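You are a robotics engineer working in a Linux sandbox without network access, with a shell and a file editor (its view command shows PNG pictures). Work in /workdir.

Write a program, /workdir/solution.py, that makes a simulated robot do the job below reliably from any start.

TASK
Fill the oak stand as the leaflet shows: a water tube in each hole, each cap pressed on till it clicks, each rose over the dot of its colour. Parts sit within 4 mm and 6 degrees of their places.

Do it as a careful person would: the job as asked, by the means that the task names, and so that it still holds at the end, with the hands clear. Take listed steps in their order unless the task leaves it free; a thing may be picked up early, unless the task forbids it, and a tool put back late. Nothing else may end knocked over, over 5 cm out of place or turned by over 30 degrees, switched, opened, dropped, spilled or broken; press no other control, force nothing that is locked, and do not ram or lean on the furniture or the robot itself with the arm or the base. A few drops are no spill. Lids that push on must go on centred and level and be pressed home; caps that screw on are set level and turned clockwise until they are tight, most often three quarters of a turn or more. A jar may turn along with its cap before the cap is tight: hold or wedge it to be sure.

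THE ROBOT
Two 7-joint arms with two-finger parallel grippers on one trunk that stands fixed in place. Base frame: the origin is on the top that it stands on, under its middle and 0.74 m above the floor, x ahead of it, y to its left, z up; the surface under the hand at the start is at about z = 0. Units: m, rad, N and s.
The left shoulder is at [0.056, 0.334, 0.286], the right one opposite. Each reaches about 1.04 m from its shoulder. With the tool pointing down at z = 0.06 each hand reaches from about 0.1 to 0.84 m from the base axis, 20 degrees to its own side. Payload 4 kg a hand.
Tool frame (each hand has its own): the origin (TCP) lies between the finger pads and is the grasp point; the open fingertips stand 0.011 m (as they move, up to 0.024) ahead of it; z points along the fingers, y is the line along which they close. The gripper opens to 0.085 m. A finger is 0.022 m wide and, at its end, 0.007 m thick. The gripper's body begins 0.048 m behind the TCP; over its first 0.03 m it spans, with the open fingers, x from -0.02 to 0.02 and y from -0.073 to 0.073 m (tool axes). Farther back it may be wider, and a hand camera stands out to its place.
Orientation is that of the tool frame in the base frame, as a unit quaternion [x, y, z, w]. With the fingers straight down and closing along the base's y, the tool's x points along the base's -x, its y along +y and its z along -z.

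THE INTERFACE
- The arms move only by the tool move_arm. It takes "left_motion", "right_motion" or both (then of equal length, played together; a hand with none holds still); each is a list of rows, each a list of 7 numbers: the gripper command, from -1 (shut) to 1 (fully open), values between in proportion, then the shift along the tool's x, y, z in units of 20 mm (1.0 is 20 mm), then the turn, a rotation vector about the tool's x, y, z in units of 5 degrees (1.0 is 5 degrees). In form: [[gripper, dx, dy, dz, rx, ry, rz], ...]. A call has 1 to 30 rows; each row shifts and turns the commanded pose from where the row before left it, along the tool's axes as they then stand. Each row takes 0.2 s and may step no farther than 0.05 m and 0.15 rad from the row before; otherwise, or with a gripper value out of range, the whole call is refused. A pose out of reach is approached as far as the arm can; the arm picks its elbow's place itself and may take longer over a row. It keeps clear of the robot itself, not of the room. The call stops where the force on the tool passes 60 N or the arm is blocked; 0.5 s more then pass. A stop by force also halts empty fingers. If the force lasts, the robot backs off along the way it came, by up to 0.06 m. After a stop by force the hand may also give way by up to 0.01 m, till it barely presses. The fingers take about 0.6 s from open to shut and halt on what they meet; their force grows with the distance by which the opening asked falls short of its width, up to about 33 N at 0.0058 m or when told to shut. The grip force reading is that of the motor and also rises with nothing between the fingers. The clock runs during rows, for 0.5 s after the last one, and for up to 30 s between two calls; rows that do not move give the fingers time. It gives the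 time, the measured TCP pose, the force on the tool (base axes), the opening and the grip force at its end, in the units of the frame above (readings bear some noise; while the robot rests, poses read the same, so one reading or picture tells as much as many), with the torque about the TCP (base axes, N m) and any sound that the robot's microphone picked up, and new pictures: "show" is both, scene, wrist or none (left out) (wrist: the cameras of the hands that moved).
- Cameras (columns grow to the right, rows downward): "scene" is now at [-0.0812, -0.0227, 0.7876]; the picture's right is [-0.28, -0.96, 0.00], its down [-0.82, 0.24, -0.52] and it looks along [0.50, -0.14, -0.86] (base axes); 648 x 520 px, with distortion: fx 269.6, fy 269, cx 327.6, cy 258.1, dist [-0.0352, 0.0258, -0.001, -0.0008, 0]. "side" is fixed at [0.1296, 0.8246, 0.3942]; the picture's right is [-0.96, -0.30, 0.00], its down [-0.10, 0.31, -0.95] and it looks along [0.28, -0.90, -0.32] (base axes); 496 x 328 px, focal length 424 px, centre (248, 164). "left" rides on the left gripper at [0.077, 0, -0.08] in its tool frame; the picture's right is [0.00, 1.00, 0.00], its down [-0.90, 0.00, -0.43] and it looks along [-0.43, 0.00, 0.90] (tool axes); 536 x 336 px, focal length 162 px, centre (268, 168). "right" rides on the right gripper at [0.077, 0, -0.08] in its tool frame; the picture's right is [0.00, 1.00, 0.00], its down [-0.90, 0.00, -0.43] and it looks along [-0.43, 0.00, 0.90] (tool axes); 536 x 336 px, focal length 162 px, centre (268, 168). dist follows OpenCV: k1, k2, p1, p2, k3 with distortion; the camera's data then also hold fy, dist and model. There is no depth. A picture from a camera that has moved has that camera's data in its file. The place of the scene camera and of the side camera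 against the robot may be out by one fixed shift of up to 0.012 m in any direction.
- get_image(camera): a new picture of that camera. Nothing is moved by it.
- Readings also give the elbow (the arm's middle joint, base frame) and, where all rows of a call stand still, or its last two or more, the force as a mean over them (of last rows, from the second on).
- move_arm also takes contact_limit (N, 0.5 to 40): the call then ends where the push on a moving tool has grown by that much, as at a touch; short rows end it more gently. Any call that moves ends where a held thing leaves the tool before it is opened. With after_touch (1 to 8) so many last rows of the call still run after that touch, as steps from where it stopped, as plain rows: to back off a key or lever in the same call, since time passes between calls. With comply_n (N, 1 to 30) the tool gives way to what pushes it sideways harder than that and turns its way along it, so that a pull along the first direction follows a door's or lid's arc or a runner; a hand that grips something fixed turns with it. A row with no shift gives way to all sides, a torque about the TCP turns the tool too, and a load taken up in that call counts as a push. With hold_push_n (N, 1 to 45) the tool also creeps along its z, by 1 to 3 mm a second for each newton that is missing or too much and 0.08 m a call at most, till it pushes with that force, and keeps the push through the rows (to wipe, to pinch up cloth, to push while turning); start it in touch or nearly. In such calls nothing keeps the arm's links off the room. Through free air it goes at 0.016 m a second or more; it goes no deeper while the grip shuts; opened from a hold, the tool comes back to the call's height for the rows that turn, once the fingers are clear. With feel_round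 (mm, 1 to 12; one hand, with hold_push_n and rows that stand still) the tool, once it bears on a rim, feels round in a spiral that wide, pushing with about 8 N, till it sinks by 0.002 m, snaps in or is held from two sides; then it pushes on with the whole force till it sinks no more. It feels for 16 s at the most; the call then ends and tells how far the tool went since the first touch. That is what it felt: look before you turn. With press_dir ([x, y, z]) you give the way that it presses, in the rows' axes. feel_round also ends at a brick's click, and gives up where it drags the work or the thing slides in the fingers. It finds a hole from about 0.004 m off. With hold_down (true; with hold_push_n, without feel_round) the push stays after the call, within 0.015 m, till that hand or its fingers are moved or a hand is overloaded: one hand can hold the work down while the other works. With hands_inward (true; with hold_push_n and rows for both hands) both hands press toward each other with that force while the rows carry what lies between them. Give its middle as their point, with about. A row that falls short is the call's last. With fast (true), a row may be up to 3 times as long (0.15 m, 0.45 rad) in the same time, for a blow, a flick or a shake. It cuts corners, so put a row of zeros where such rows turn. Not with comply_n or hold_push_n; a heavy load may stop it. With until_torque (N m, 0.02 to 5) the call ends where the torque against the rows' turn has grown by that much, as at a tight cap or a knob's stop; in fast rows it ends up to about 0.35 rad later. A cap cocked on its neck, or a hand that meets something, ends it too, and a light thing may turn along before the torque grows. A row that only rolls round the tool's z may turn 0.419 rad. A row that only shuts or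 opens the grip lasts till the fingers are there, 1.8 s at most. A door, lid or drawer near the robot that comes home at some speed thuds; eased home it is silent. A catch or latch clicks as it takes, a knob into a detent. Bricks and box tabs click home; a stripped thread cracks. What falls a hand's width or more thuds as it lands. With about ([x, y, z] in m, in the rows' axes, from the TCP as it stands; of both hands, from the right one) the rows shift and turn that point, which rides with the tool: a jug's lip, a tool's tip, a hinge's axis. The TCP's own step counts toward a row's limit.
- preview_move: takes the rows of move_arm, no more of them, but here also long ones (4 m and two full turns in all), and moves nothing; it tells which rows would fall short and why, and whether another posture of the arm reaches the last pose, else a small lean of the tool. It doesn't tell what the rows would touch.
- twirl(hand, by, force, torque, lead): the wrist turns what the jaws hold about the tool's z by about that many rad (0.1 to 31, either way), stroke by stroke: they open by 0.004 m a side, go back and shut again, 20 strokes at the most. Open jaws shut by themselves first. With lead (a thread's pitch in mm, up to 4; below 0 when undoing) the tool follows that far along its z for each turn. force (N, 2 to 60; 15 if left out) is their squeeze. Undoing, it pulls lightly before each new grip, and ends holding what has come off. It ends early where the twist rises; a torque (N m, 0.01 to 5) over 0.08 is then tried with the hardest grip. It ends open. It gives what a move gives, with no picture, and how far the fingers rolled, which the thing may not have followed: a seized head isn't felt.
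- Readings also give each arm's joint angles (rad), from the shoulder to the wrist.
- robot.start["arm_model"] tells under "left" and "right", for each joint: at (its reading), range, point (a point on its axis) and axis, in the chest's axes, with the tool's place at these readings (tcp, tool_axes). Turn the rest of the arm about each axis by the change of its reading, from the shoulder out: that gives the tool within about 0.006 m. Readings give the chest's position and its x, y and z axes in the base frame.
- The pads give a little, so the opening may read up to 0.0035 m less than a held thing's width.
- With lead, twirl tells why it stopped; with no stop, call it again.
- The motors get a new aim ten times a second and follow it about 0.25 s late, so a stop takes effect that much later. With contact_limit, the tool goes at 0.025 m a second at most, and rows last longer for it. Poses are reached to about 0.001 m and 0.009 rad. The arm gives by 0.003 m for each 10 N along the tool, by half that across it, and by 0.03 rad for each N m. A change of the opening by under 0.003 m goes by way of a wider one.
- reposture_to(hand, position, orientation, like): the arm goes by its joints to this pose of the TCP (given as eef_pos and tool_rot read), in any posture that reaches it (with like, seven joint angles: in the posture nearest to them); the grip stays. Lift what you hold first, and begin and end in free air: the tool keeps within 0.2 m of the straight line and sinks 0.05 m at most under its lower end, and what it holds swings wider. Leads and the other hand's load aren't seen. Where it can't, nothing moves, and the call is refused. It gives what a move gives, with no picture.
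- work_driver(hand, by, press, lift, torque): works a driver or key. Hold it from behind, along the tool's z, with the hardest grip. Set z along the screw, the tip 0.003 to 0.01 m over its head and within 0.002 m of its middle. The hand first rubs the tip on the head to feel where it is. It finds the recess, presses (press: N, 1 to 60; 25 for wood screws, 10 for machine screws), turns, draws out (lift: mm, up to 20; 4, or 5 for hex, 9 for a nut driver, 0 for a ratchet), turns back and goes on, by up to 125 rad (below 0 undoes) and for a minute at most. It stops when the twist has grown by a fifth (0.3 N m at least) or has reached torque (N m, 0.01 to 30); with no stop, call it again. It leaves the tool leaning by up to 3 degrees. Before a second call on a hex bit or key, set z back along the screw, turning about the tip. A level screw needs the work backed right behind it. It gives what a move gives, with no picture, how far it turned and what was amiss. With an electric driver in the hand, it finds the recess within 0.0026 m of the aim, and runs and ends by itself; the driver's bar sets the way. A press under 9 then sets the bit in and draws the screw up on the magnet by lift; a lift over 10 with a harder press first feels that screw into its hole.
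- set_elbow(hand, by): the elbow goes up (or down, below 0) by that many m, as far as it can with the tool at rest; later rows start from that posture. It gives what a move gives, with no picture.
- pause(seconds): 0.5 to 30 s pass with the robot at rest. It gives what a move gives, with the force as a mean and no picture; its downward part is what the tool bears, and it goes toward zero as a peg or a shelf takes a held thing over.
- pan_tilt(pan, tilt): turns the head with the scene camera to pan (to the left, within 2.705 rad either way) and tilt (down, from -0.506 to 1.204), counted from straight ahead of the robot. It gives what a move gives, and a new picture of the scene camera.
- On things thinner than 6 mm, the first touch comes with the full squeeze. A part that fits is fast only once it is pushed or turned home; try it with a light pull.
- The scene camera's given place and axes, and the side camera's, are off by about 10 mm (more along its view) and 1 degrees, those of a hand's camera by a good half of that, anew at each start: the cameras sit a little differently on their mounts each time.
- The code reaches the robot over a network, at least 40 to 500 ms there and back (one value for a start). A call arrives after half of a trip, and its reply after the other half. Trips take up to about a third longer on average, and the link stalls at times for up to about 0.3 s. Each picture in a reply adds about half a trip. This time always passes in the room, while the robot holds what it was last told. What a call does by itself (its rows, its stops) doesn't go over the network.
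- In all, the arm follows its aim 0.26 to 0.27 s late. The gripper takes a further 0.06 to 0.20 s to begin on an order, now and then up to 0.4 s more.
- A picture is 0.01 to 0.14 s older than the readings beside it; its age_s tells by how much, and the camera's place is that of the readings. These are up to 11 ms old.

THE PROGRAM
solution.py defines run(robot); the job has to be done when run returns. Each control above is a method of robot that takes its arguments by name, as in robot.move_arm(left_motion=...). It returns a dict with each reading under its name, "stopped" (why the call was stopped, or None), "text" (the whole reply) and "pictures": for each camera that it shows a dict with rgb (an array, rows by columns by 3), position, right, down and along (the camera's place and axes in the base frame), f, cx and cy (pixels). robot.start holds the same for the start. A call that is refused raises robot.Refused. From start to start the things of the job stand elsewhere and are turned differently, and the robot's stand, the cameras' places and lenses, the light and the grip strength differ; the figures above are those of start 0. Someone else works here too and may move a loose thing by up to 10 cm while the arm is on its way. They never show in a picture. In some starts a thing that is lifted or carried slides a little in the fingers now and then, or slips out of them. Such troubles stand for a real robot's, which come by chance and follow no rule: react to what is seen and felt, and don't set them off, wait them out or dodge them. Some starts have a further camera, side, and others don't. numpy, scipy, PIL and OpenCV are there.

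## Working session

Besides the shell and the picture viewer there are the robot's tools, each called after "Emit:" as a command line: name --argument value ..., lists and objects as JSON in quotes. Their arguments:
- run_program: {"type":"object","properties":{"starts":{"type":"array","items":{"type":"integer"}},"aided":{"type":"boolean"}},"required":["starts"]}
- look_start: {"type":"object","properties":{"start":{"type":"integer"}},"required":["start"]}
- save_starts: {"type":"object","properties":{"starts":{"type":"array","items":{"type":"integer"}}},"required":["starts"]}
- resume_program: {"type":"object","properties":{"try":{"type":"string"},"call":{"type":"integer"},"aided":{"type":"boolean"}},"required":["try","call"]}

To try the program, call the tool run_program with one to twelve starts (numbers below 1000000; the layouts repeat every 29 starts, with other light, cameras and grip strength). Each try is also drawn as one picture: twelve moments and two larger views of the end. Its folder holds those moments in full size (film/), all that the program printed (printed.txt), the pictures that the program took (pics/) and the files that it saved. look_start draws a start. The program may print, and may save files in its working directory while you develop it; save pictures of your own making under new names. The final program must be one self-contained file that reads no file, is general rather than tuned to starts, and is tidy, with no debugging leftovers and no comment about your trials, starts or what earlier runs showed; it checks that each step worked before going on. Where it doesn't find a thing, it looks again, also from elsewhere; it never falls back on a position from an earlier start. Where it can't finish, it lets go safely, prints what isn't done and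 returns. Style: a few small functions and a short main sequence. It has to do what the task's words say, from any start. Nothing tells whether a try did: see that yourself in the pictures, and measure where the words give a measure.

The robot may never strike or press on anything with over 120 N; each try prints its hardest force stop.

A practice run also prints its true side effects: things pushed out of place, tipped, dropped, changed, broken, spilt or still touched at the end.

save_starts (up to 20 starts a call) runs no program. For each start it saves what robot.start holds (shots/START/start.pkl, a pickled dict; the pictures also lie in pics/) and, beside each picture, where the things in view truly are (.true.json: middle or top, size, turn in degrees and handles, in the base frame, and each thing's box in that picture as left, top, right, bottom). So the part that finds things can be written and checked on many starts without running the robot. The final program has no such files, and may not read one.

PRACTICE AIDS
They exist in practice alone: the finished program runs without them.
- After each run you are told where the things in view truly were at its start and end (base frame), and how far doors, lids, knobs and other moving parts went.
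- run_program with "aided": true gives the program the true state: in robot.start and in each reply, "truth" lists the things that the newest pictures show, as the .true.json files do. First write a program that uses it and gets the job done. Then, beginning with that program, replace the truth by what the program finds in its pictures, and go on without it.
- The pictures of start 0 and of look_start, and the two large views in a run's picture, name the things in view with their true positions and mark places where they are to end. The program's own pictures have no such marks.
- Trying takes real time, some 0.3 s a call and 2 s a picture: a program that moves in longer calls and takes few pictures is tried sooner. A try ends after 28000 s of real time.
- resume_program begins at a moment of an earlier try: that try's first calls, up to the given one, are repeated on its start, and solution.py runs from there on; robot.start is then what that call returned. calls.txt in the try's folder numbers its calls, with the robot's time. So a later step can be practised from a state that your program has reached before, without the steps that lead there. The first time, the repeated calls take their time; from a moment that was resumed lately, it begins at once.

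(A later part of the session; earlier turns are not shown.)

```bash
cd /workdir && ls && wc -l main.py && sed -n 1,420p main.py
```

```text
body.py
calls.py
chan_cap.pkl
chan_rose.pkl
chan_tube.pkl
core.py
dev.py
drop.py
e1.py
e10.py
e11.py
e2.py
e3.py
e4.py
e5.py
e6.py
e7.py
e8.py
e9.py
ed.py
f1.txt
f2.txt
feas.py
feas2.py
fit.py
glog.py
hard.py
lay.pkl
lay.py
lean.py
load.py
main.py
mk.py
o.sh
off.py
offs.py
old
pics
r1.py
runs
s.sh
shots
solution.py
sq.py
start0
survey.py
t1.py
t_a.py
t_b.py
t_c.py
t_cal.py
t_chan.py
t_d.pkl
t_d.py
t_e.py
t_end.py
t_end2.py
t_f.py
t_meas.py
t_seat.py
t_stock.py
t_w.py
tile.py
truth.py
v
w_cap.pkl
w_rose.pkl
w_tube.pkl
x1.py
x2.py
x3.py
1236 main.py
"""Fill the rose stand: a water tube in each hole, a cap on each tube, each rose over the dot of its colour."""
from collections import namedtuple
from itertools import product

import cv2
import numpy as np
from scipy import ndimage
from scipy.optimize import least_squares
from scipy.spatial.transform import Rotation

X, Y, Z = np.eye(3)
inv, norm = np.linalg.inv, np.linalg.norm

STAND, PITCH, HOLE_DEPTH = np.array([0.06, 0.36, 0.052]), 0.072, 0.04
FINGER_ROW = 195  # the open fingers fill a hand camera's picture from this row down
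HOVER = 0.045  # a carried part is measured this far above where it enters
LEEWAY = 0.008  # the fingers open this much wider to let go than to grip
ROSE_SQUEEZE = 10  # N; twice as much crushes a rose
HEAD_WIDTHS = {(0, 0, 0): 0.0406, (0.5, 0.3, -0.8): 0.0384, (0.8, -0.3, -0.5): 0.0378, (0, -0.7, 0.7): 0.0338}  # by hue

# A part's frame has its origin at the lower end and z along its axis.
#   profile, bulk: (radius, z) of the outline that is measured, and of all of it
#   marks: (x, y, z, least and most half width of the green there; below zero: distance from any green)
#   lies: (height of the first mark, lean in degrees, z up to which it is covered) of the ways it can lie
#   grip, depth: z at which it is held, and from there back to the tool's origin
#   opening, tilts: of the fingers before the grip, and of the hand against the axis
#   entry, seat: height over the hole's floor of the opening that takes it, and of its lower end when in place
#   push, beyond: the force that ends the way in, and how far past its seat that aims
#   apart: angle between the two cameras that measure it in the hand
Kind = namedtuple('Kind', 'name profile bulk marks lies grip depth opening tilts entry seat push beyond apart')
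TUBE = Kind(name='tube', profile=[(0.0055, 0), (0.0085, 0.007), (0.0085, 0.08)], bulk=[(0.0085, 0), (0.0085, 0.08)],
            marks=np.array([(0, 0, z, 0.006, 0.0105) for z in (0.055, 0.007, 0.012, 0.022, 0.032, 0.04, 0.048, 0.063,
                                                               0.07, 0.074)]),
            lies=[(0.06, 0, 0.027), (0.0085, 90, -1)], grip=0.07, depth=0.012, opening=0.04,
            tilts=(0, 15, -15, 30, -30, -45, -60, 60, 90), entry=HOLE_DEPTH, seat=0,
            push=7, beyond=0, apart=100)
CAP = Kind(name='cap', profile=[(0.012, 0), (0.012, 0.012), (0.011, 0.013)], bulk=[(0.012, 0), (0.012, 0.013)],
           marks=np.array([(0, 0, 0.0065, 0.007, 0.014)] * 3
                          + [(0.028 * np.cos(a), 0.028 * np.sin(a), 0.0065, -1, -0.002)
                             for a in np.arange(8) * np.pi / 4]),
           lies=[(0.008, 0, -1), (0.037, 0, -1), (0.06, 0, -1)], grip=0.0065, depth=0.016, opening=0.04,
           tilts=(0, 7, -7, 15, -15, 30, -30, 45, -45, 60), entry=0.08, seat=0.071,
           push=3, beyond=0.006, apart=155)
ROSE = Kind(name='rose', profile=[(0.0015, 0), (0.0027, 0.002), (0.0027, 0.1)],
            bulk=[(0.004, 0), (0.018, 0.11), (0.018, 0.19)],
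            marks=np.array([(0, 0, z, 0.0003, 0.0045) for z in (0.05, 0.004, 0.012, 0.025, 0.037, 0.062, 0.075, 0.087)]
                           + [(0, 0, z, 0.001, 1) for z in (0.12, 0.14)]
                           + [(0, 0, z, -1, -0.003) for z in (-0.007, -0.012, 0.175)]
                           + [(0, y, z, -1, -0.003) for y in (-0.011, 0.011) for z in (0.02, 0.035)]),
            lies=[(0.029, 93.5, -1), (0.01, 84, -1), (0.02, 72, -1), (0.05, 104, -1), (0.07, 114, -1)],
            grip=0.168, depth=0.011, opening=0.052,
            tilts=(-90, -105, -75), entry=0.084, seat=0.002,
            push=3, beyond=-0.003, apart=90)
ASKEW_CAP = CAP._replace(tilts=(-30, -45, 45, 60))
STEPS = (TUBE, CAP, ROSE)


class Setback(Exception):
    """A step did not work out."""


class Cramped(Setback):
    """The hand has no room at a loose part."""

    def __init__(self, kind, part):
        super().__init__(f'there is no room at the {kind.name}')
        self.part = part


# ---------------------------------------------------------------- geometry

def unit(v):
    return v / norm(v, axis=-1, keepdims=True)


def pose(position=(0, 0, 0), turn=(0, 0, 0)):
    T = np.eye(4)
    T[:3, :3], T[:3, 3] = Rotation.from_rotvec(turn).as_matrix(), position
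    return T


def turn_of(T):
    return Rotation.from_matrix(T[:3, :3]).as_rotvec()


def put(T, points):
    return np.asarray(points) @ T[:3, :3].T + T[:3, 3]


def heading(degrees):
    return np.array([np.cos(np.radians(degrees)), np.sin(np.radians(degrees)), 0])


def bearing(v):
    return np.degrees(np.arctan2(v[1], v[0]))


def wrap(degrees):
    return (degrees + 180) % 360 - 180


def angle(a, b):
    return np.degrees(np.arccos(np.clip(unit(a) @ unit(b), -1, 1)))


def axis_pose(foot, axis):
    """A frame with z along the axis and y level."""
    return pose(foot, Z * np.radians(bearing(axis))) @ pose(turn=Y * np.radians(angle(axis, Z)))


def hand_pose(position, yaw=0., tilt=0.):
    """Fingers down, camera towards the robot at yaw 0; a positive tilt points the fingers to the camera's side."""
    return pose(position, Z * np.radians(yaw)) @ pose(turn=Y * np.radians(180 + tilt))


def swing_and_roll(A, B):
    """The turn that brings A's z onto B's, and the roll about z that is then left."""
    swing = Rotation.align_vectors([B[:3, 2]], [A[:3, 2]])[0].as_rotvec()
    return swing, turn_of(inv(pose(turn=swing) @ A) @ B)[2]


def aligned(part, target):
    """The part moved onto the target's origin and axis, with no roll."""
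    return target @ pose(turn=-Z * swing_and_roll(part, target)[1])


def between(A, B, step=0.045, long_way=False, bow=0.):
    """Poses along the line from A to B, bowed forward by so much, rolling the short or the long way round."""
    swing, roll = swing_and_roll(A, B)
    roll -= long_way * np.copysign(2 * np.pi, roll)
    shift = B[:3, 3] - A[:3, 3]
    count = int(max((norm(shift) + np.pi * bow) / step, np.hypot(norm(swing), roll) / 0.14)) + 1
    return [pose(A[:3, 3] + shift * s + X * bow * np.sin(np.pi * s), swing * s) @ pose(-A[:3, 3]) @ A
            @ pose(turn=Z * roll * s) for s in np.arange(1, count + 1) / count]


def middle(kind, part):
    return put(part, Z * kind.bulk[-1][1] / 2)


def end_for_end(kind, part):
    return part @ pose(Z * kind.bulk[-1][1], Y * np.pi)


def corners(size):
    return np.array(list(product((-0.5, 0.5), repeat=3))) * size


def lathe(profile):
    return np.array([radius * heading(a) + height * Z for radius, height in profile for a in range(0, 360, 10)])


def box_round(kind, part, margin=0.):
    radius, length = np.max(kind.bulk, axis=0) + margin
    return part @ pose(Z * length / 2), (2 * radius, 2 * radius, length)


def box_distance(boxes, points):
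    """Distance from each point to the nearest of the boxes (pose, size); below zero inside."""
    out = np.full(np.shape(points)[:-1], np.inf)
    for T, size in boxes:
        beyond = abs(put(inv(T), points)) - np.divide(size, 2)
        out = np.minimum(out, norm(np.maximum(beyond, 0), axis=-1) + np.minimum(beyond.max(-1), 0))
    return out


def hidden(boxes, eye, points):
    """For each point, whether one of the boxes stands between it and the eye."""
    out = np.zeros(np.shape(points)[:-1], bool)
    for T, size in boxes:
        start = put(inv(T), eye)
        rays = put(inv(T), points) - start + 1e-12
        ends = np.array([(np.multiply(size, side) - start) / rays for side in (-0.5, 0.5)])
        near, far = ends.min(0).max(-1), ends.max(0).min(-1)
        out |= (near < np.minimum(far, 1)) & (far > 0)
    return out


def ground(z, step):
    x, y = np.meshgrid(np.arange(-0.05, 0.8, step), np.arange(-0.7, 0.65, step), indexing='ij')
    return np.dstack([x, y, np.full_like(x, z)])


# ---------------------------------------------------------------- pictures

class Camera:
    """A camera's place on its carrier, the error found in that and its colour cast."""

    def __init__(self, picture, carrier=np.eye(4)):
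        axes = np.column_stack([picture['right'], picture['down'], picture['along']])
        self.given = self.mount = inv(carrier) @ pose(picture['position'], Rotation.from_matrix(axes).as_rotvec())
        flat = picture['rgb'].reshape(-1, 3).astype(float)
        grey = flat[(flat.min(1) > 50) & (flat.max(1) < 220) & (np.ptp(flat, axis=1) < 0.22 * flat.max(1))]
        self.tint = np.median(grey / grey.mean(1, keepdims=True), axis=0)


class View:
    """One picture, with the colour channels that set the things off."""

    def __init__(self, picture, camera, carrier=np.eye(4), screens=()):
        self.camera, self.carrier, self.screens = camera, carrier, screens
        self.f, self.centre = picture['f'], np.array([picture['cx'], picture['cy']]) - 0.5
        self.rgb = r, g, b = (picture['rgb'] / camera.tint).astype(np.float32).transpose(2, 0, 1)
        self.light, self.green, self.wood = (r + g + b) / 3, g - (r + b) / 2, r - b
        self.dark_green = self.green - 0.1 * self.light  # also sets off a part in the hand's shadow
        mask = (g > r) & (cv2.GaussianBlur(g - b - 0.1 * self.light, (3, 3), 0) > 3)
        gaps, _ = ndimage.label(~mask)
        mask |= np.bincount(gaps.ravel())[gaps] < 120
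        self.inset = ndimage.distance_transform_edt(mask) - ndimage.distance_transform_edt(~mask) + 0.5 - mask
        self.unclaimed = np.ones_like(self.light)

    @property
    def pose(self):
        return self.carrier @ self.camera.mount

    def depth(self, points):
        return put(inv(self.pose), points)[..., 2]

    def project(self, points):
        p = put(inv(self.pose), points)
        return p[..., :2] / np.maximum(p[..., 2:], 1e-3) * self.f + self.centre

    def at(self, channel, points):
        return sample(channel, self.project(points))

    def sees(self, points):
        inside = (abs(self.project(points) - self.centre) < self.centre - 3).all(-1)
        return inside & ~hidden(self.screens, self.pose[:3, 3], points)

    def claim(self, points):
        """Marks the pixels of a convex body as accounted for."""
        cv2.fillConvexPoly(self.unclaimed, cv2.convexHull(np.rint(self.project(points)).astype(np.int32)), 0)

    def colour(self, points):
        return np.median([self.at(channel, points) for channel in self.rgb], axis=1)


def sample(channel, pixels):
    return ndimage.map_coordinates(channel, np.moveaxis(pixels[..., ::-1], -1, 0), order=1, cval=np.nan)


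def hue(colour):
    """A colour's direction away from grey; short for a pale one."""
    chroma = colour / colour.sum() - 1 / 3
    return chroma / max(norm(chroma), 0.12)


def outline(view, points):
    """Weights that mix a convex body's points into points along its outline, and the outward normals there."""
    pixels = view.project(points)
    order = cv2.convexHull(pixels.astype(np.float32), returnPoints=False)[:, 0]
    order = np.append(order, order[0])
    sides = np.diff(pixels[order], axis=0)
    run = np.append(0, np.cumsum(norm(sides, axis=1)))
    spots = np.linspace(0, run[-1], int(np.clip(run[-1] / 1.5, 24, 500)), endpoint=False) + 1e-3
    k = np.searchsorted(run, spots) - 1
    share = (spots - run[k]) / (run[k + 1] - run[k])
    mix, rows = np.zeros((len(k), len(points))), np.arange(len(k))
    mix[rows, order[k]], mix[rows, order[k + 1]] = 1 - share, share
    return mix, unit(sides[k][:, ::-1] * [1, -1])


def edges(channel, pixels, normals, reach):
    """Where the channel falls most steeply along each normal, and by how much."""
    t = np.arange(-reach - 1.5, reach + 1.51, 0.25)
    along = normals[:, ::-1] * [1, -1]
    profile = np.mean([sample(channel, (pixels + s * along)[:, None] + t[:, None] * normals[:, None])
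                       for s in (-1, 0, 1)], axis=0)
    fall, t = np.nan_to_num(profile[:, :-8] - profile[:, 8:]), t[4:-4]
    k = (fall * (1 - 0.3 * (t / reach) ** 2))[:, 2:-2].argmax(1) + 2
    peak = fall[np.arange(len(k)), k]
    weight = np.clip(fall - peak[:, None] / 2, 0, None) * (abs(t - t[k][:, None]) <= 2) + 1e-9
    shift = weight @ t / weight.sum(1)
    return pixels + shift[:, None] * normals, peak * (abs(shift) < reach) * np.isfinite(profile).all(1)


def fit(shape, start, views, slack, shown=(-1, 1), first_try=np.zeros(6), channel='green', reaches=(4, 3, 2, 2),
        contrast=4, cameras=()):
    """The pose near start at which a convex shape's outline follows the edges in the views.

    slack is how far it may shift and turn in its own axes, shown the span of its z that is not covered. The errors
    of the cameras listed are found along with it. Also gives for each view the share of the outline that was met.
    """
    slack = np.concatenate([slack, [0.3], *[[0.007] * 3 + [0.012] * 3 for _ in cameras]])
    free, change = slack > 0, np.zeros(len(slack))

    def placed(x):
        change[free] = x * slack[free]
        for camera, error in zip(cameras, change[7:].reshape(-1, 6)):
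            camera.mount = camera.given @ pose(error[:3], error[3:])
        return start @ pose(change[:3], change[3:6])

    def misses(x):
        T, swell = placed(x), np.clip(change[6], -0.8, 0.8)
        return [((view.project(put(T, points)) - found) * normals).sum(1) + swell
                for view, points, normals, found, _ in seen]

    x = np.append(first_try, change[6:])[free] / slack[free]
    for reach in reaches:
        T, seen = placed(x), []
        for view in views:
            mix, normals = outline(view, put(T, shape))
            points = mix @ shape
            found, fall = edges(getattr(view, channel), view.project(put(T, points)), normals, reach)
            wanted = (points[:, 2] > shown[0]) & (points[:, 2] < shown[1]) & view.sees(put(T, points))
            good = wanted & (fall > contrast) & (view.depth(put(T, shape)).min() > 0.01)
            seen.append((view, points[good], normals[good], found[good], max(wanted.sum(), 12)))
        x = least_squares(lambda x: np.concatenate(misses(x) + [x / 2]), x, loss='cauchy', f_scale=reach / 5,
                          max_nfev=12).x
    return placed(x), np.array([np.sum(abs(miss) < 1) / item[-1] for miss, item in zip(misses(x), seen)])


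def likeness(marks, turns, feet, views, tolerance=0.004):
    """For each view and pose, how well the green in the picture is as wide as the marks ask, from 0 to 1."""
    points = np.einsum('nij,mj->nmi', turns, marks[:, :3]) + feet[:, None]
    scores = []
    for view in views:
        inset = view.at(view.inset, points) * view.depth(points) / view.f
        miss = np.maximum(marks[:, 3] - inset, inset - marks[:, 4]) / tolerance
        scores.append(1 - np.nan_to_num(np.clip(miss, 0, 1), nan=1).mean(1))
    return np.array(scores)


def search(marks, start, views, spread):
    """The shift and turn of start in its own axes, of about spread at most, that suits the marks best."""
    random, mean, width = np.random.default_rng(0), np.zeros(6), np.array(spread)
    seen = [(view, marks[view.sees(put(start, marks[:, :3]))]) for view in views]
    for tolerance in (0.02, 0.012, 0.008, 0.006, 0.004, 0.004):
        x = mean + width * random.standard_normal((2000, 6))
        turns, feet = start[:3, :3] @ Rotation.from_rotvec(x[:, 3:]).as_matrix(), put(start, x[:, :3])
        score = sum(likeness(some, turns, feet, [view], tolerance)[0] * len(some) for view, some in seen if len(some))
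        best = x[np.argsort(0.06 * norm(x / np.maximum(spread, 1e-6), axis=1) ** 2 - score)[:60]]
        mean, width = best.mean(0), 1.3 * best.std(0)
    return mean


def measure(kind, guess, views, slack, pivot, shown=(-1, 1), channel='green'):
    """A part's pose, allowed slack about the point of its axis at pivot, and how well each view bears it out."""
    start, shape = guess @ pose(Z * pivot), lathe(kind.profile) - Z * pivot
    marks = kind.marks[kind.marks[:, 2] > shown[0]] - [0, 0, pivot, 0, 0]
    rough = search(marks, start, views, slack)
    tries = [(rough, (4, 3, 2, 2)), (rough * (kind is ROSE), (7, 4, 3, 2, 2))]
    found, shares = max((fit(shape, start, views, slack, np.subtract(shown, pivot), first, channel, reaches)
                         for first, reaches in tries), key=lambda result: result[1].sum())
    return found @ pose(-Z * pivot), shares


# ---------------------------------------------------------------- finding things

def spot_stand(view, near=None):
    """The top of the stand, from its row of five dark holes in wood, and how well that fits."""
    step, yaws = 0.002, np.arange(-30, 31)
    grid = ground(STAND[2], step)
    light = np.log(view.at(view.light, grid) + 10)
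    radius = np.hypot(*np.mgrid[-12:13, -12:13]) * step
    disc, ring = radius < 0.007, (radius > 0.014) & (radius < 0.022)

    def mean(image, kernel):
        return cv2.filter2D(np.nan_to_num(image.astype(float)), -1, kernel / kernel.sum())

    holes = np.clip(mean(light, ring) - mean(light, disc), 0, 0.8) * (mean(woodiness(view, grid) > 0.1, ring) > 0.9)
    holes = cv2.dilate(holes, np.ones((3, 3))) + 0.3 * holes
    totals = np.array([sum(np.roll(holes, np.rint(k * PITCH / step * heading(yaw + 90)[:2]).astype(int), (0, 1))
                           for k in range(-2, 3)) for yaw in yaws])
    if near is not None:
        totals *= norm(grid - near[:3, 3], axis=-1) < PITCH / 2
    k, i, j = np.unravel_index(totals.argmax(), totals.shape)
    return pose(grid[i, j], Z * np.radians(yaws[k])), totals.max()


def woodiness(view, grid):
    return np.clip(view.at(view.wood / (view.light + 10), grid), 0, 0.3)


def brightness(view, grid):
    light = np.log(view.at(view.light, grid) + 5)
    return np.clip(light - np.nanmedian(light[grid[..., 0] < 0.45]), -0.6, 0.6)


def darkness(view, grid):
    dark = np.clip(-brightness(view, grid), 0, 1) * (woodiness(view, grid) < 0.1)
    return np.where(view.at(view.inset, grid) > -1, np.nan, dark * (grid[..., 0] > 0.08))


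def spot_box(views, feature, z, size, yaws, open_back=False):
    """The place of the rectangle at height z that stands out most from its border in a feature."""
    step = 0.004
    grid = ground(z, step)
    maps = np.array([np.where(view.project(grid)[..., 1] < FINGER_ROW, feature(view, grid), np.nan) for view in views])
    picture = np.nansum(maps, axis=0) / np.maximum(np.isfinite(maps).sum(0), 1)
    offsets = np.dstack(np.mgrid[-65:66, -65:66]) * step
    scores = []
    for yaw in yaws:
        x, y = offsets @ heading(yaw)[:2], offsets @ heading(yaw + 90)[:2]
        over_x, over_y = abs(x) - size[0] / 2, abs(y) - size[1] / 2
        inside = (over_x < 0) & (over_y < 0)
        borders = [(over_y < 0) & (over_x > 0) & (over_x < 0.02) & ~(open_back & (x > 0)),
                   (over_x < 0) & (over_y > 0) & (over_y < 0.04)]
        scores.append(cv2.filter2D(picture, -1, inside / inside.sum() - sum(b / b.sum() for b in borders) / 2))
    k, i, j = np.unravel_index(np.argmax(scores), np.shape(scores))
    return pose(grid[i, j] * [1, 1, 0], Z * np.radians(yaws[k]))


def spot_furniture(views):
    """Boxes round the tube block, the stem rest and the leaflet, which leans back from its lower edge."""
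    block = spot_box(views, darkness, 0.03, (0.12, 0.16), range(-90, 90, 5))
    rest = spot_box(views, woodiness, 0.006, (0.175, 0.376), range(-90, 90, 3))
    edge = spot_box(views, brightness, 0, (0.02, 0.42), range(-30, 31, 2), True) @ pose(-X * 0.012)
    return [(block, (0.11, 0.156, 0.06)), (rest, (0.18, 0.38, 0.018)),
            (edge @ pose(turn=Y * np.radians(22)) @ pose([0.05, 0, 0.14]), (0.1, 0.43, 0.3))]


def spot_parts(kind, lies, views, count, vain):
    """Rough poses of up to so many parts of a kind, the likeliest first; their pixels are claimed."""
    poses, scores = [], []
    for height, lean, covered in lies:
        marks = kind.marks[kind.marks[:, 2] > covered] - [*kind.marks[0, :3], 0, 0]
        cells = ground(height, 0.0025).reshape(-1, 3)
        cells = cells[likeness(marks[:1], np.eye(3)[None], cells, views).max(0) > 0.7]
        for yaw in range(0, 360, 4 if lean else 360):
```

```bash
cd /workdir && sed -n 420,830p main.py
```

```text
        for yaw in range(0, 360, 4 if lean else 360):
            turn = pose(turn=Z * np.radians(yaw)) @ pose(turn=Y * np.radians(lean))
            score = likeness(marks, turn[None, :3, :3], cells, views)
            good = score.max(0) > 0.85
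            poses += [(cell, turn) for cell in cells[good]]
            scores.append(np.clip(score[:, good] - 0.6, 0, 1) ** 2 * (1 - height))
    cells, scores, parts = np.reshape([cell for cell, _ in poses], (-1, 3)), np.hstack(scores), []
    for spot in vain:
        scores[:, norm((cells - spot)[:, :2], axis=1) < 0.02] *= 0.4
    while poses and len(parts) < count:
        scores *= [view.at(view.unclaimed, cells) > 0.5 for view in views]
        totals = np.sort(scores, axis=0)[-4:].sum(0) * (scores.max(0) > 0.055 * 0.4 ** len(vain))
        if totals.max() == 0:
            break
        cell, turn = poses[totals.argmax()]
        parts.append(pose(cell) @ turn @ pose(-kind.marks[0, :3]))
        claim(kind, parts[-1], views)
        scores[:, norm((cells - cell)[:, :2], axis=1) < 0.016] = 0
    return parts


def claim(kind, part, views):
    for view in views:
        view.claim(put(part, lathe([(radius * 1.5, z) for radius, z in kind.bulk])))


def blossom_hue(rose, views):
    """The colour of a rose's head in the view where it is nearest and clear of the fingers."""
    head = put(rose, Z * 0.17 + corners(0.012))
    views = [view for view in views if np.isfinite(view.colour(head)).all()]
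    best = min(views, default=None, key=lambda view: norm(view.pose[:3, 3] - head.mean(0))
               + (view.colour(head).max() < 80) + (view.project(head)[:, 1].max() > FINGER_ROW) / 4)
    return np.full(3, np.inf) if best is None else hue(best.colour(head))


def dot_hue(hole, views):
    """The colour of the dot on the stand's side under a hole, in the view where it stands out most."""
    dot = hole @ pose([-STAND[0] / 2, 0, 0.018])
    disc, strip = put(dot, corners([0, 0.008, 0.006])), put(dot, corners([0, 0.048, 0.006]))

    def clearness(view):
        height = norm(np.diff(view.project(put(dot, [-0.012 * Z, 0.012 * Z])), axis=0))
        facing = put(inv(dot), view.pose[:3, 3])[0] < 0
        return np.nan_to_num((view.colour(disc).max() - view.colour(strip).max()) * min(height, 6) * facing)

    return hue(max(views, key=clearness).colour(disc))


# ---------------------------------------------------------------- arms

class Arm:
    """One arm: its readings, its room to move and its moves."""

    def __init__(self, cell, side):
        self.cell, self.side, self.sign = cell, side, 1 if side == 'left' else -1
        self.opening, self.load, self.taken_at = 0.085, [], None  # load: the (kind, pose in the hand) of what it holds
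        self.camera = Camera(cell.reply['pictures'][side], self.pose)
        self.shoulder = np.add(cell.reply['chest position'], cell.reply['arm_model'][side]['point'][1])
        self.home = hand_pose([0.35, self.sign * 0.47, 0.35], 180)

    def read(self, name):
        return self.cell.reply[f'{self.side}_{name}']

    @property
    def pose(self):
        return pose(self.read('eef_pos'), Rotation.from_quat(self.read('tool_rot')).as_rotvec())

    @property
    def other(self):
        return self.cell.right if self.side == 'left' else self.cell.left

    def rows(self, path):
        steps = [inv(A) @ B for A, B in zip([self.pose] + path, path)]
        return [[self.opening / 0.0425 - 1, *(S[:3, 3] / 0.02).tolist(), *(np.degrees(turn_of(S)) / 5).tolist()]
                for S in steps]

    def follow(self, path, **options):
        """Plays the path; False if it ended early."""
        rows = self.rows(path)
        for i in range(0, len(rows), 30):
            self.cell.reply = reply = self.cell.robot.move_arm(**{self.side + '_motion': rows[i:i + 30]}, **options)
            self.cell.clicked |= 'snap' in reply['text']
            if reply['stopped'] or 'out of reach' in reply['text']:
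                return False
        return True

    def go(self, goal, step=0.02, **options):
        return self.follow(between(self.pose, goal, step), **options)

    def shift(self, by, step=0.02, **options):
        return self.go(pose(by) @ self.pose, step, **options)

    def settle(self, point, target):
        """Corrects the tool's place until its point is on the target."""
        for _ in range(3):
            if norm(target - put(self.pose, point)) > 0.0007:
                self.shift(target - put(self.pose, point))

    def set_opening(self, width):
        self.opening = float(width)
        self.follow([self.pose] * 2)

    def look(self, screens=()):
        self.follow([self.pose], show='wrist')
        screens = [*screens, *self.boxes(), *self.other.boxes()]
        return View(self.cell.reply['pictures'][self.side], self.camera, self.pose, screens)

    def boxes(self):
        """The fingers, their links and the palm."""
        half, tip = self.read('opening') / 2, fingertip(self.read('opening'))
        parts = [([0, side * (half + 0.005), tip - 0.025], (0.023, 0.01, 0.052)) for side in (-1, 1)]
        parts += [([0, side * (half + 0.02), -0.04], (0.04, 0.03, 0.05)) for side in (-1, 1)]
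        return [(self.pose @ pose(middle), size) for middle, size in parts + [(-0.12 * Z, (0.07, 0.1, 0.14))]]

    def clearance(self, poses, opening=None, alone=False):
        """For each pose, the gap between the hand with its load and everything known."""
        spheres = hand_spheres(self.opening if opening is None else opening)
        other = self.other
        boxes = self.cell.boxes() + [(pose(other.shoulder + 0.15 * Z), (0.125, 0.125, 0.5))]
        if not alone:
            spheres = np.vstack([spheres] + [load_spheres(*load) for load in self.load])
            boxes += [(other.pose @ pose([0.015, 0, -0.17]), (0.17, 0.14, 0.38))]
            boxes += [box_round(kind, other.pose @ hold) for kind, hold in other.load]
        return (box_distance(boxes, np.array([put(T, spheres[:, :3]) for T in poses])) - spheres[:, 3]).min(1)

    def comfort(self, poses):
        """For each pose, how far the wrist is inside the shell that it can reach, and from its sharpest bend."""
        line = np.array([put(T, -0.31 * Z) for T in poses]) - self.shoulder
        span, along = norm(line, axis=1), unit(line)
        elbow = 0.421 * np.cos(np.arccos(np.clip((span ** 2 + 0.0786) / (0.842 * span), -1, 1)) - [[0], [np.pi / 2]])
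        forearm = unit(line - (elbow[0] * along.T + elbow[1] * unit(Z - along * along[:, 2:]).T).T)
        bend = np.degrees(np.arccos(np.clip((forearm * np.array(poses)[:, :3, 2]).sum(1), -1, 1)))
        return np.min([span - 0.25, 0.72 - span, (125 - bend) * 0.002], axis=0)

    def strain(self, poses):
        """For each pose, a cost for being near the end of the arm's reach or near the other arm's shoulder."""
        apart = norm([(put(T, -0.2 * Z) - self.other.shoulder)[:2] for T in poses], axis=1)
        return np.maximum(0.05 - self.comfort(poses), 0) * 30 + np.maximum(0.22 - apart, 0) * 50

    def last_joint(self, goal):
        """About where the last joint would stand at the goal after rolling the short way, in degrees."""
        turned = [bearing(put(T, -0.31 * Z) - self.shoulder) for T in (self.pose, goal)]
        roll = np.degrees(swing_and_roll(self.pose, goal)[1]) + wrap(turned[1] - turned[0])
        return np.degrees(self.read('joint angles')[6]) + self.sign * roll

    def can_follow(self, path):
        every = (len(path) - 1) // 30 + 1
        try:
            reply = self.cell.robot.preview_move(**{self.side + '_motion': self.rows(path[::-every][::-1])})
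        except self.cell.robot.Refused:
            return False
        return 'every row is in reach' in reply['text']

    def route(self, goal, then=()):
        """The lowest free path up, across and down to the goal from which the poses in then can be reached."""
        start, previews, joint = self.pose, 0, abs(self.last_joint(goal))
        margin = min(0.012, *self.clearance([start, goal]) - 0.002)
        onward = [T for A, B in zip([goal, *then], then) for T in between(A, B)]
        lowest = max(min(start[2, 3], goal[2, 3]), 0.13)
        heights = [lowest] + [h for h in (0.17, 0.22, 0.3, 0.38) if h > lowest + 0.02]
        rounds = [joint > 180] + [joint <= 180] * int(abs(joint - 180) < 35)
        for height, long_way in product(heights, rounds):
            ways_up = [[pose(way * max(height - T[2, 3], 0) / way[2]) @ T for way in (Z, -T[:3, 2]) if way[2] > 0.45]
                       for T in (start, goal)]
            paths = (between(start, A) + between(A, B, long_way=long_way, bow=bow) + between(B, goal)
                     for bow, A, B in product((0, 0.06, 0.14), *ways_up))
            path = next((p for p in paths if self.comfort(p).min() > -0.03 and self.clearance(p).min() > margin), None)
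            if path and self.can_follow(path + onward):
                return path
            previews += bool(path)
            if previews == 3:
                break

    def visit(self, goals, gap=0.012, then=()):
        """Goes to the first of the goals that is clear and can be reached."""
        for k in np.flatnonzero((self.comfort(goals) > 0) & (self.clearance(goals) > gap))[:16] if len(goals) else ():
            path = self.route(goals[k], then)
            if path:
                return self.follow(path)
        return False

    def park(self):
        """Takes the hand out of the way, high at its own side, and untwists the arm."""
        easy = np.array([-0.65, 0.2, -0.3, 1.65, 0.05, 1.3, 0.3])
        if not self.go_home():
            self.other.go_home()
            if not self.go_home():
                self.shift(Z * max(self.home[2, 3] - self.pose[2, 3], 0), 0.04)
        if abs(self.read('joint angles') - easy).max() > 0.7 and self.pose[2, 3] > 0.3:
            try:
                self.cell.reply = self.cell.robot.reposture_to(
                    hand=self.side, position=self.home[:3, 3].tolist(), like=easy.tolist(),
                    orientation=Rotation.from_matrix(self.home[:3, :3]).as_quat().tolist())
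            except self.cell.robot.Refused:
                pass

    def go_home(self):
        return norm(self.pose[:3, 3] - self.home[:3, 3]) < 0.01 or self.visit([self.home])


def fingertip(opening):
    return 0.024 - 0.013 * (opening / 0.085) ** 2


def hand_spheres(opening):
    """The hand, its camera and the wrist as spheres (x, y, z, radius) in the tool frame."""
    w, tip = opening / 2, fingertip(opening)
    finger = [(x, w + 0.004, tip - z, 0.005) for x in (-0.007, 0.007) for z in (0.005, 0.018)]
    finger += [(0, w + 0.007, tip - 0.034, 0.012), (0, w + 0.017, tip - 0.051, 0.014)]
    finger += [(0, w / 2 + 0.034, -0.054, 0.015), (0, w / 5 + 0.047, -0.074, 0.015), (0, w / 2 + 0.008, -0.055, 0.02)]
    trunk = [(0, 0, -z, 0.045) for z in (0.11, 0.15, 0.19, 0.23, 0.27, 0.32)]
    trunk += [(0.077, 0, -0.085, 0.022), (0.055, 0, -0.11, 0.025), (-0.055, 0, -0.17, 0.035)]
    return np.vstack([finger, np.multiply(finger, [1, -1, 1, 1]), trunk])


# ---------------------------------------------------------------- the workplace

class Cell:
    """The robot and what is known about the things in front of it."""

    def __init__(self, robot):
        self.robot, self.reply = robot, robot.start
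        self.arms = self.left, self.right = Arm(self, 'left'), Arm(self, 'right')
        picture = robot.start['pictures']['scene']
        self.stand, _ = spot_stand(View(picture, Camera(picture)))
        self.dots, self.furniture = [], []
        self.strength = 33.  # of the hardest grip
        self.loose = []  # (kind, pose, hue) of the parts that lie about
        self.filled = [0] * 5  # how many of the steps are done at each hole
        self.clicked = False  # whether a click was heard since the last part was taken up
        self.attempt, self.tried, self.vain = 0, [], []  # the setbacks in a row, their grips and their empty spots

    def seat(self, kind, hole):
        """Where a part belongs; the holes count from the left."""
        return self.stand @ pose([0, (2 - hole) * PITCH, kind.seat - HOLE_DEPTH])

    def placed(self):
        return [(kind, self.seat(kind, hole)) for hole, count in enumerate(self.filled) for kind in STEPS[:count]]

    def far_corner(self):
        """The corner of the table that a potted plant takes up."""
        return self.stand @ pose([0.4, -0.58, 0.05]), (0.14, 0.17, 0.22)

    def screens(self):
        """What may hide a loose part: the stand, the parts in it and the tube block."""
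        parts = [box_round(kind, part, 0.008 * (kind is ROSE)) for kind, part in self.placed()]
        return [(self.stand @ pose(-Z * STAND[2] / 2), STAND)] + parts + self.furniture[:1]

    def boxes(self):
        table, wall = (pose(-Z / 2), (4, 4, 1)), (pose(self.stand[:3, 3] + X * 0.99), (1, 4, 4))
        robot = [(pose(Z * 0.04), (0.095, 0.095, 0.08)), (pose([-0.04, 0, 0.095]), (0.21, 0.056, 0.045)),
                 (pose(Z * 0.11, -Y * 0.26) @ pose(Z * 0.35), (0.05, 0.05, 0.7))]
        robot += [(pose(arm.shoulder * [1, 1, 0.5]), (0.085, 0.085, 0.4)) for arm in self.arms]
        loose = [box_round(kind, part) for kind, part, _ in self.loose]
        return [table, wall, self.far_corner()] + robot + self.screens() + self.furniture[1:] + loose


def overviews(cell):
    """Pictures of the whole table from both hands."""
    views, closer = [], (0, 0.04, -0.04)[cell.attempt % 3]
    for arm in cell.arms:
        arm.other.park()
        for ahead, aside, height, yaw, tilt in ((0.14, 0.42, 0.25, 70, 20), (0.24, 0.22, 0.3, 25, 0),
                                                (0.03, 0.1, 0.24, 0, 25)):
            if arm.visit([hand_pose([cell.stand[0, 3] + ahead + more, arm.sign * (aside + closer), height],
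                                    arm.sign * yaw, tilt) for more in (0, 0.04, 0.08)]):
                views.append(arm.look())
    return views


def stand_views(cell):
    """Pictures of the stand from all round, from both hands; the first ones show its dots."""
    views = []
    for arm in cell.arms[::-1]:
        arm.other.park()
        for yaw, height, ahead, asides in ((0, 0.125, -0.03, (0.13, 0.1, 0.07)), (90, 0.13, 0, (0.04, -0.04, -0.1)),
                                           (180, 0.2, -0.02, (0.04, -0.04)), (180, 0.125, 0.02, (0.04, -0.04)),
                                           (270, 0.13, 0, (0.04, -0.04, -0.1))):
            if arm.visit([hand_pose([cell.stand[0, 3] + ahead, arm.sign * aside + (yaw > 0) * cell.stand[1, 3], height],
                                    arm.sign * yaw, tilt) for tilt in (0, -15, 15) for aside in asides]):
                views.append(arm.look())
        if watch(arm, cell.stand[:3, 3] + arm.sign * PITCH * Y, [arm.sign * 45], 40):
            views.append(arm.look())
    return views


def take_stock(cell, views):
    """Notes the furniture and the loose parts that the views show."""
    cell.furniture, cell.loose = spot_furniture(views), []
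    for view in views:
        view.unclaimed[:] = 1
        view.claim(put(cell.furniture[-1][0], corners([0, 0.42, 0.28]) - 0.05 * X + 0.012 * Z))
        view.claim(put(cell.far_corner()[0], corners([0.07, 0.12, 0.17])))
    for kind, part in cell.placed():
        claim(kind, part, views)
    for kind in (TUBE, ROSE, CAP):
        missing = sum(count <= STEPS.index(kind) for count in cell.filled)
        lies, vain = kind.lies[:None if cell.attempt else 1], [spot for of, spot in cell.vain if of is kind]
        cell.loose += [(kind, part, blossom_hue(part, views) if kind is ROSE else None)
                       for part in spot_parts(kind, lies, views, missing, vain)]


def get_bearings(cell):
    """Finds the stand, the errors of the hands' cameras, the dots' colours and the loose things."""
    wide = overviews(cell)
    cell.stand, _ = max((spot_stand(view, cell.stand) for view in wide), key=lambda found: found[1])
    take_stock(cell, wide)
    views = wide + stand_views(cell)
    cell.stand, shares = fit(corners(STAND) - Z * STAND[2] / 2, cell.stand, views, (0.02, 0.02, 0, 0, 0, 0.1),
                             (-1e-4, 1), channel='wood', reaches=(12, 8, 5, 3, 2, 2), contrast=12,
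                             cameras=[arm.camera for arm in cell.arms])
    if np.median(shares) < 0.5:
        raise Setback('the stand was not found')
    cell.dots = np.array([dot_hue(cell.seat(TUBE, hole), views) for hole in range(5)])
    take_stock(cell, wide)


# ---------------------------------------------------------------- picking up

def grip_pose(kind, part, roll, tilt):
    """The hand round the part, with the fingertips just above what it lies on."""
    hand = part @ hand_pose(Z * kind.grip, roll, tilt) @ pose(-Z * kind.depth)
    tips = put(hand, corners([0.022, kind.opening, 0]) + 0.023 * Z)[:, 2].min()
    return pose(Z * max(put(part, lathe(kind.bulk))[:, 2].min() + 0.003 - tips, 0)) @ hand


def places(arm, kind, hole, hold):
    """(cost, pose over the hole, pose when seated) for each way round that the hand can set the part in."""
    yaws = np.radians(range(0, 360, 5 if kind is ROSE else 15))
    seats = [arm.cell.seat(kind, hole) @ pose(turn=Z * yaw) @ inv(hold) for yaw in yaws]
    rise = kind.entry - kind.seat + HOVER
    overs = [pose(Z * rise) @ T for T in seats]
    gap = np.minimum(*(arm.clearance(poses, kind.opening + LEEWAY, True) for poses in (seats, overs)))
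    ease, strain = np.minimum(arm.comfort(seats), arm.comfort(overs)), np.maximum(arm.strain(seats), arm.strain(overs))
    wanted = heading(-45 if kind is ROSE else 180)
    options = [(angle((T @ arm.camera.mount)[:2, 3] - (T @ hold)[:2, 3], wanted[:2]) / 90
                + max(0.02 - gap[k], 0) * 100 + strain[k], overs[k], T)
               for k, T in enumerate(seats) if gap[k] > 0 and ease[k] > 0]
    return sorted(options, key=lambda option: option[0])


def grips(cell, kind, part, hole):
    """(arm, roll, tilt) for each way to take the part; those from which it is best set in come first."""
    options = []
    for arm, tilt in product(cell.arms, kind.tilts):
        onward = places(arm, kind, hole, inv(hand_pose(Z * kind.grip, 0, tilt) @ pose(-Z * kind.depth)))
        rolls = range(0, 360, 15 if part[2, 2] > 0.7 else 5)
        hands = [grip_pose(kind, part, roll, tilt) for roll in rolls]
        gap, ease, strain = arm.clearance(hands, kind.opening, True), arm.comfort(hands), arm.strain(hands)
        for k, hand in enumerate(hands):
            if gap[k] > 0 and ease[k] > 0 and abs(hand[2, 1]) < 0.2 and hand[2, 2] < -0.45:
                twist = angle(hand[:2, 0], (hand[:3, 3] - arm.shoulder)[:2])
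                cost = (angle(hand[:3, 2], -Z) / 20 + max(twist - 135, 0) / 30 + angle(hand[:3, 0], -X) / 300
                        + abs(hand[2, 1]) * 3 + max(0.015 - box_gap(arm, kind, hand), 0) * 200 + strain[k])
                cost += sum(0.5 * (arm is old_arm) + 0.5 * (tilt == old_tilt) + (abs(wrap(rolls[k] - old_roll)) < 20)
                            for old_arm, old_roll, old_tilt in cell.tried[1:])
                options.append((cost + (onward[0][0] if onward else 20), arm, rolls[k], tilt))
    return [option[1:] for option in sorted(options, key=lambda option: option[0])]


def box_gap(arm, kind, hand):
    """The gap between the hand and the things beside it, leaving out what the part lies on."""
    spheres = hand_spheres(kind.opening)
    lowest = (put(hand, spheres[:, :3])[:, 2] - spheres[:, 3]).min()
    boxes = [(T, size) for T, size in arm.cell.boxes() if put(T, corners(size))[:, 2].max() > lowest + 0.004]
    return (box_distance(boxes, put(hand, spheres[:, :3])) - spheres[:, 3]).min()


def on_its_side(cap, views):
    """(pose, shares) for each way round that the cap could lie on its side at its spot, marked down a little."""
    centre, shape = middle(CAP, cap) + 0.0055 * Z, lathe(CAP.profile) - Z * CAP.grip
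    fits = (fit(shape, axis_pose(centre, heading(yaw)), views, (0.0005, 0.004, 0.004, 0.3, 0, 0))
            for yaw in range(0, 180, 30))
    return [(T @ pose(-Z * CAP.grip), shares - 0.1) for T, shares in fits]


def look_again(cell, kind, part, views):
    """The pose of a loose part from one or two close views; a Setback if it is not there."""
    on_rest = kind is ROSE and abs(angle(part[:3, 2], Z) - kind.lies[0][1]) < 1 and cell.attempt < 2
    deep = angle(*(views[k].pose[:3, 3] - middle(kind, part) for k in (0, -1))) > 15 and not on_rest
    if part[2, 2] > 0.7:
        slack, covered = (0.005, 0.005, 0.0015 * deep, 0, 0, 0), kind.lies[0][2]
    else:
        slack, covered = (0.004 * deep, 0.005, 0.008, 0.06, 0.04 * deep, 0), -1
    results = [measure(kind, part, views, slack, kind.marks[0, 2], (covered, 0.095))]
    if kind is CAP and len(views) == 1:
        results += on_its_side(results[0][0], views)
    found, shares = max(results, key=lambda result: result[1].sum())
    in_stand = box_distance([box_round(*item, 0.002) for item in cell.placed()], middle(kind, found)) < 0
    if shares[-1] < 0.3 or shares.mean() < 0.55 or in_stand:
        cell.vain.append((kind, put(part, kind.marks[0, :3])))
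        raise Setback(f'the {kind.name} is not where it was seen')
    return found


def hollowness(view, face, inner, solid):
    """How much darker the ring of this radius on an end face is than the solid points (in the face's frame)."""
    return view.colour(put(face, solid))[1] / view.colour(put(face, lathe([(inner, 0)])))[1]


def is_upright(cap, views):
    """A cap's top has a narrow hole, its underside a wide and dark one."""
    top, ring = cap @ pose(Z * 0.013), lathe([(0.0103, 0)])
    view = max(views[::-1], key=lambda view: view.sees(put(top, ring)).all())
    return cap[2, 2] > 0.7 and hollowness(view, top, 0.0068, ring) < 1.5


def end_hollowness(cell, tube):
    """Looks into the upper end of a lying tube; a middling value if no hand can."""
    for arm in sorted(cell.arms, key=lambda arm: -arm.sign * tube[1, 3]):
        arm.other.park()
```

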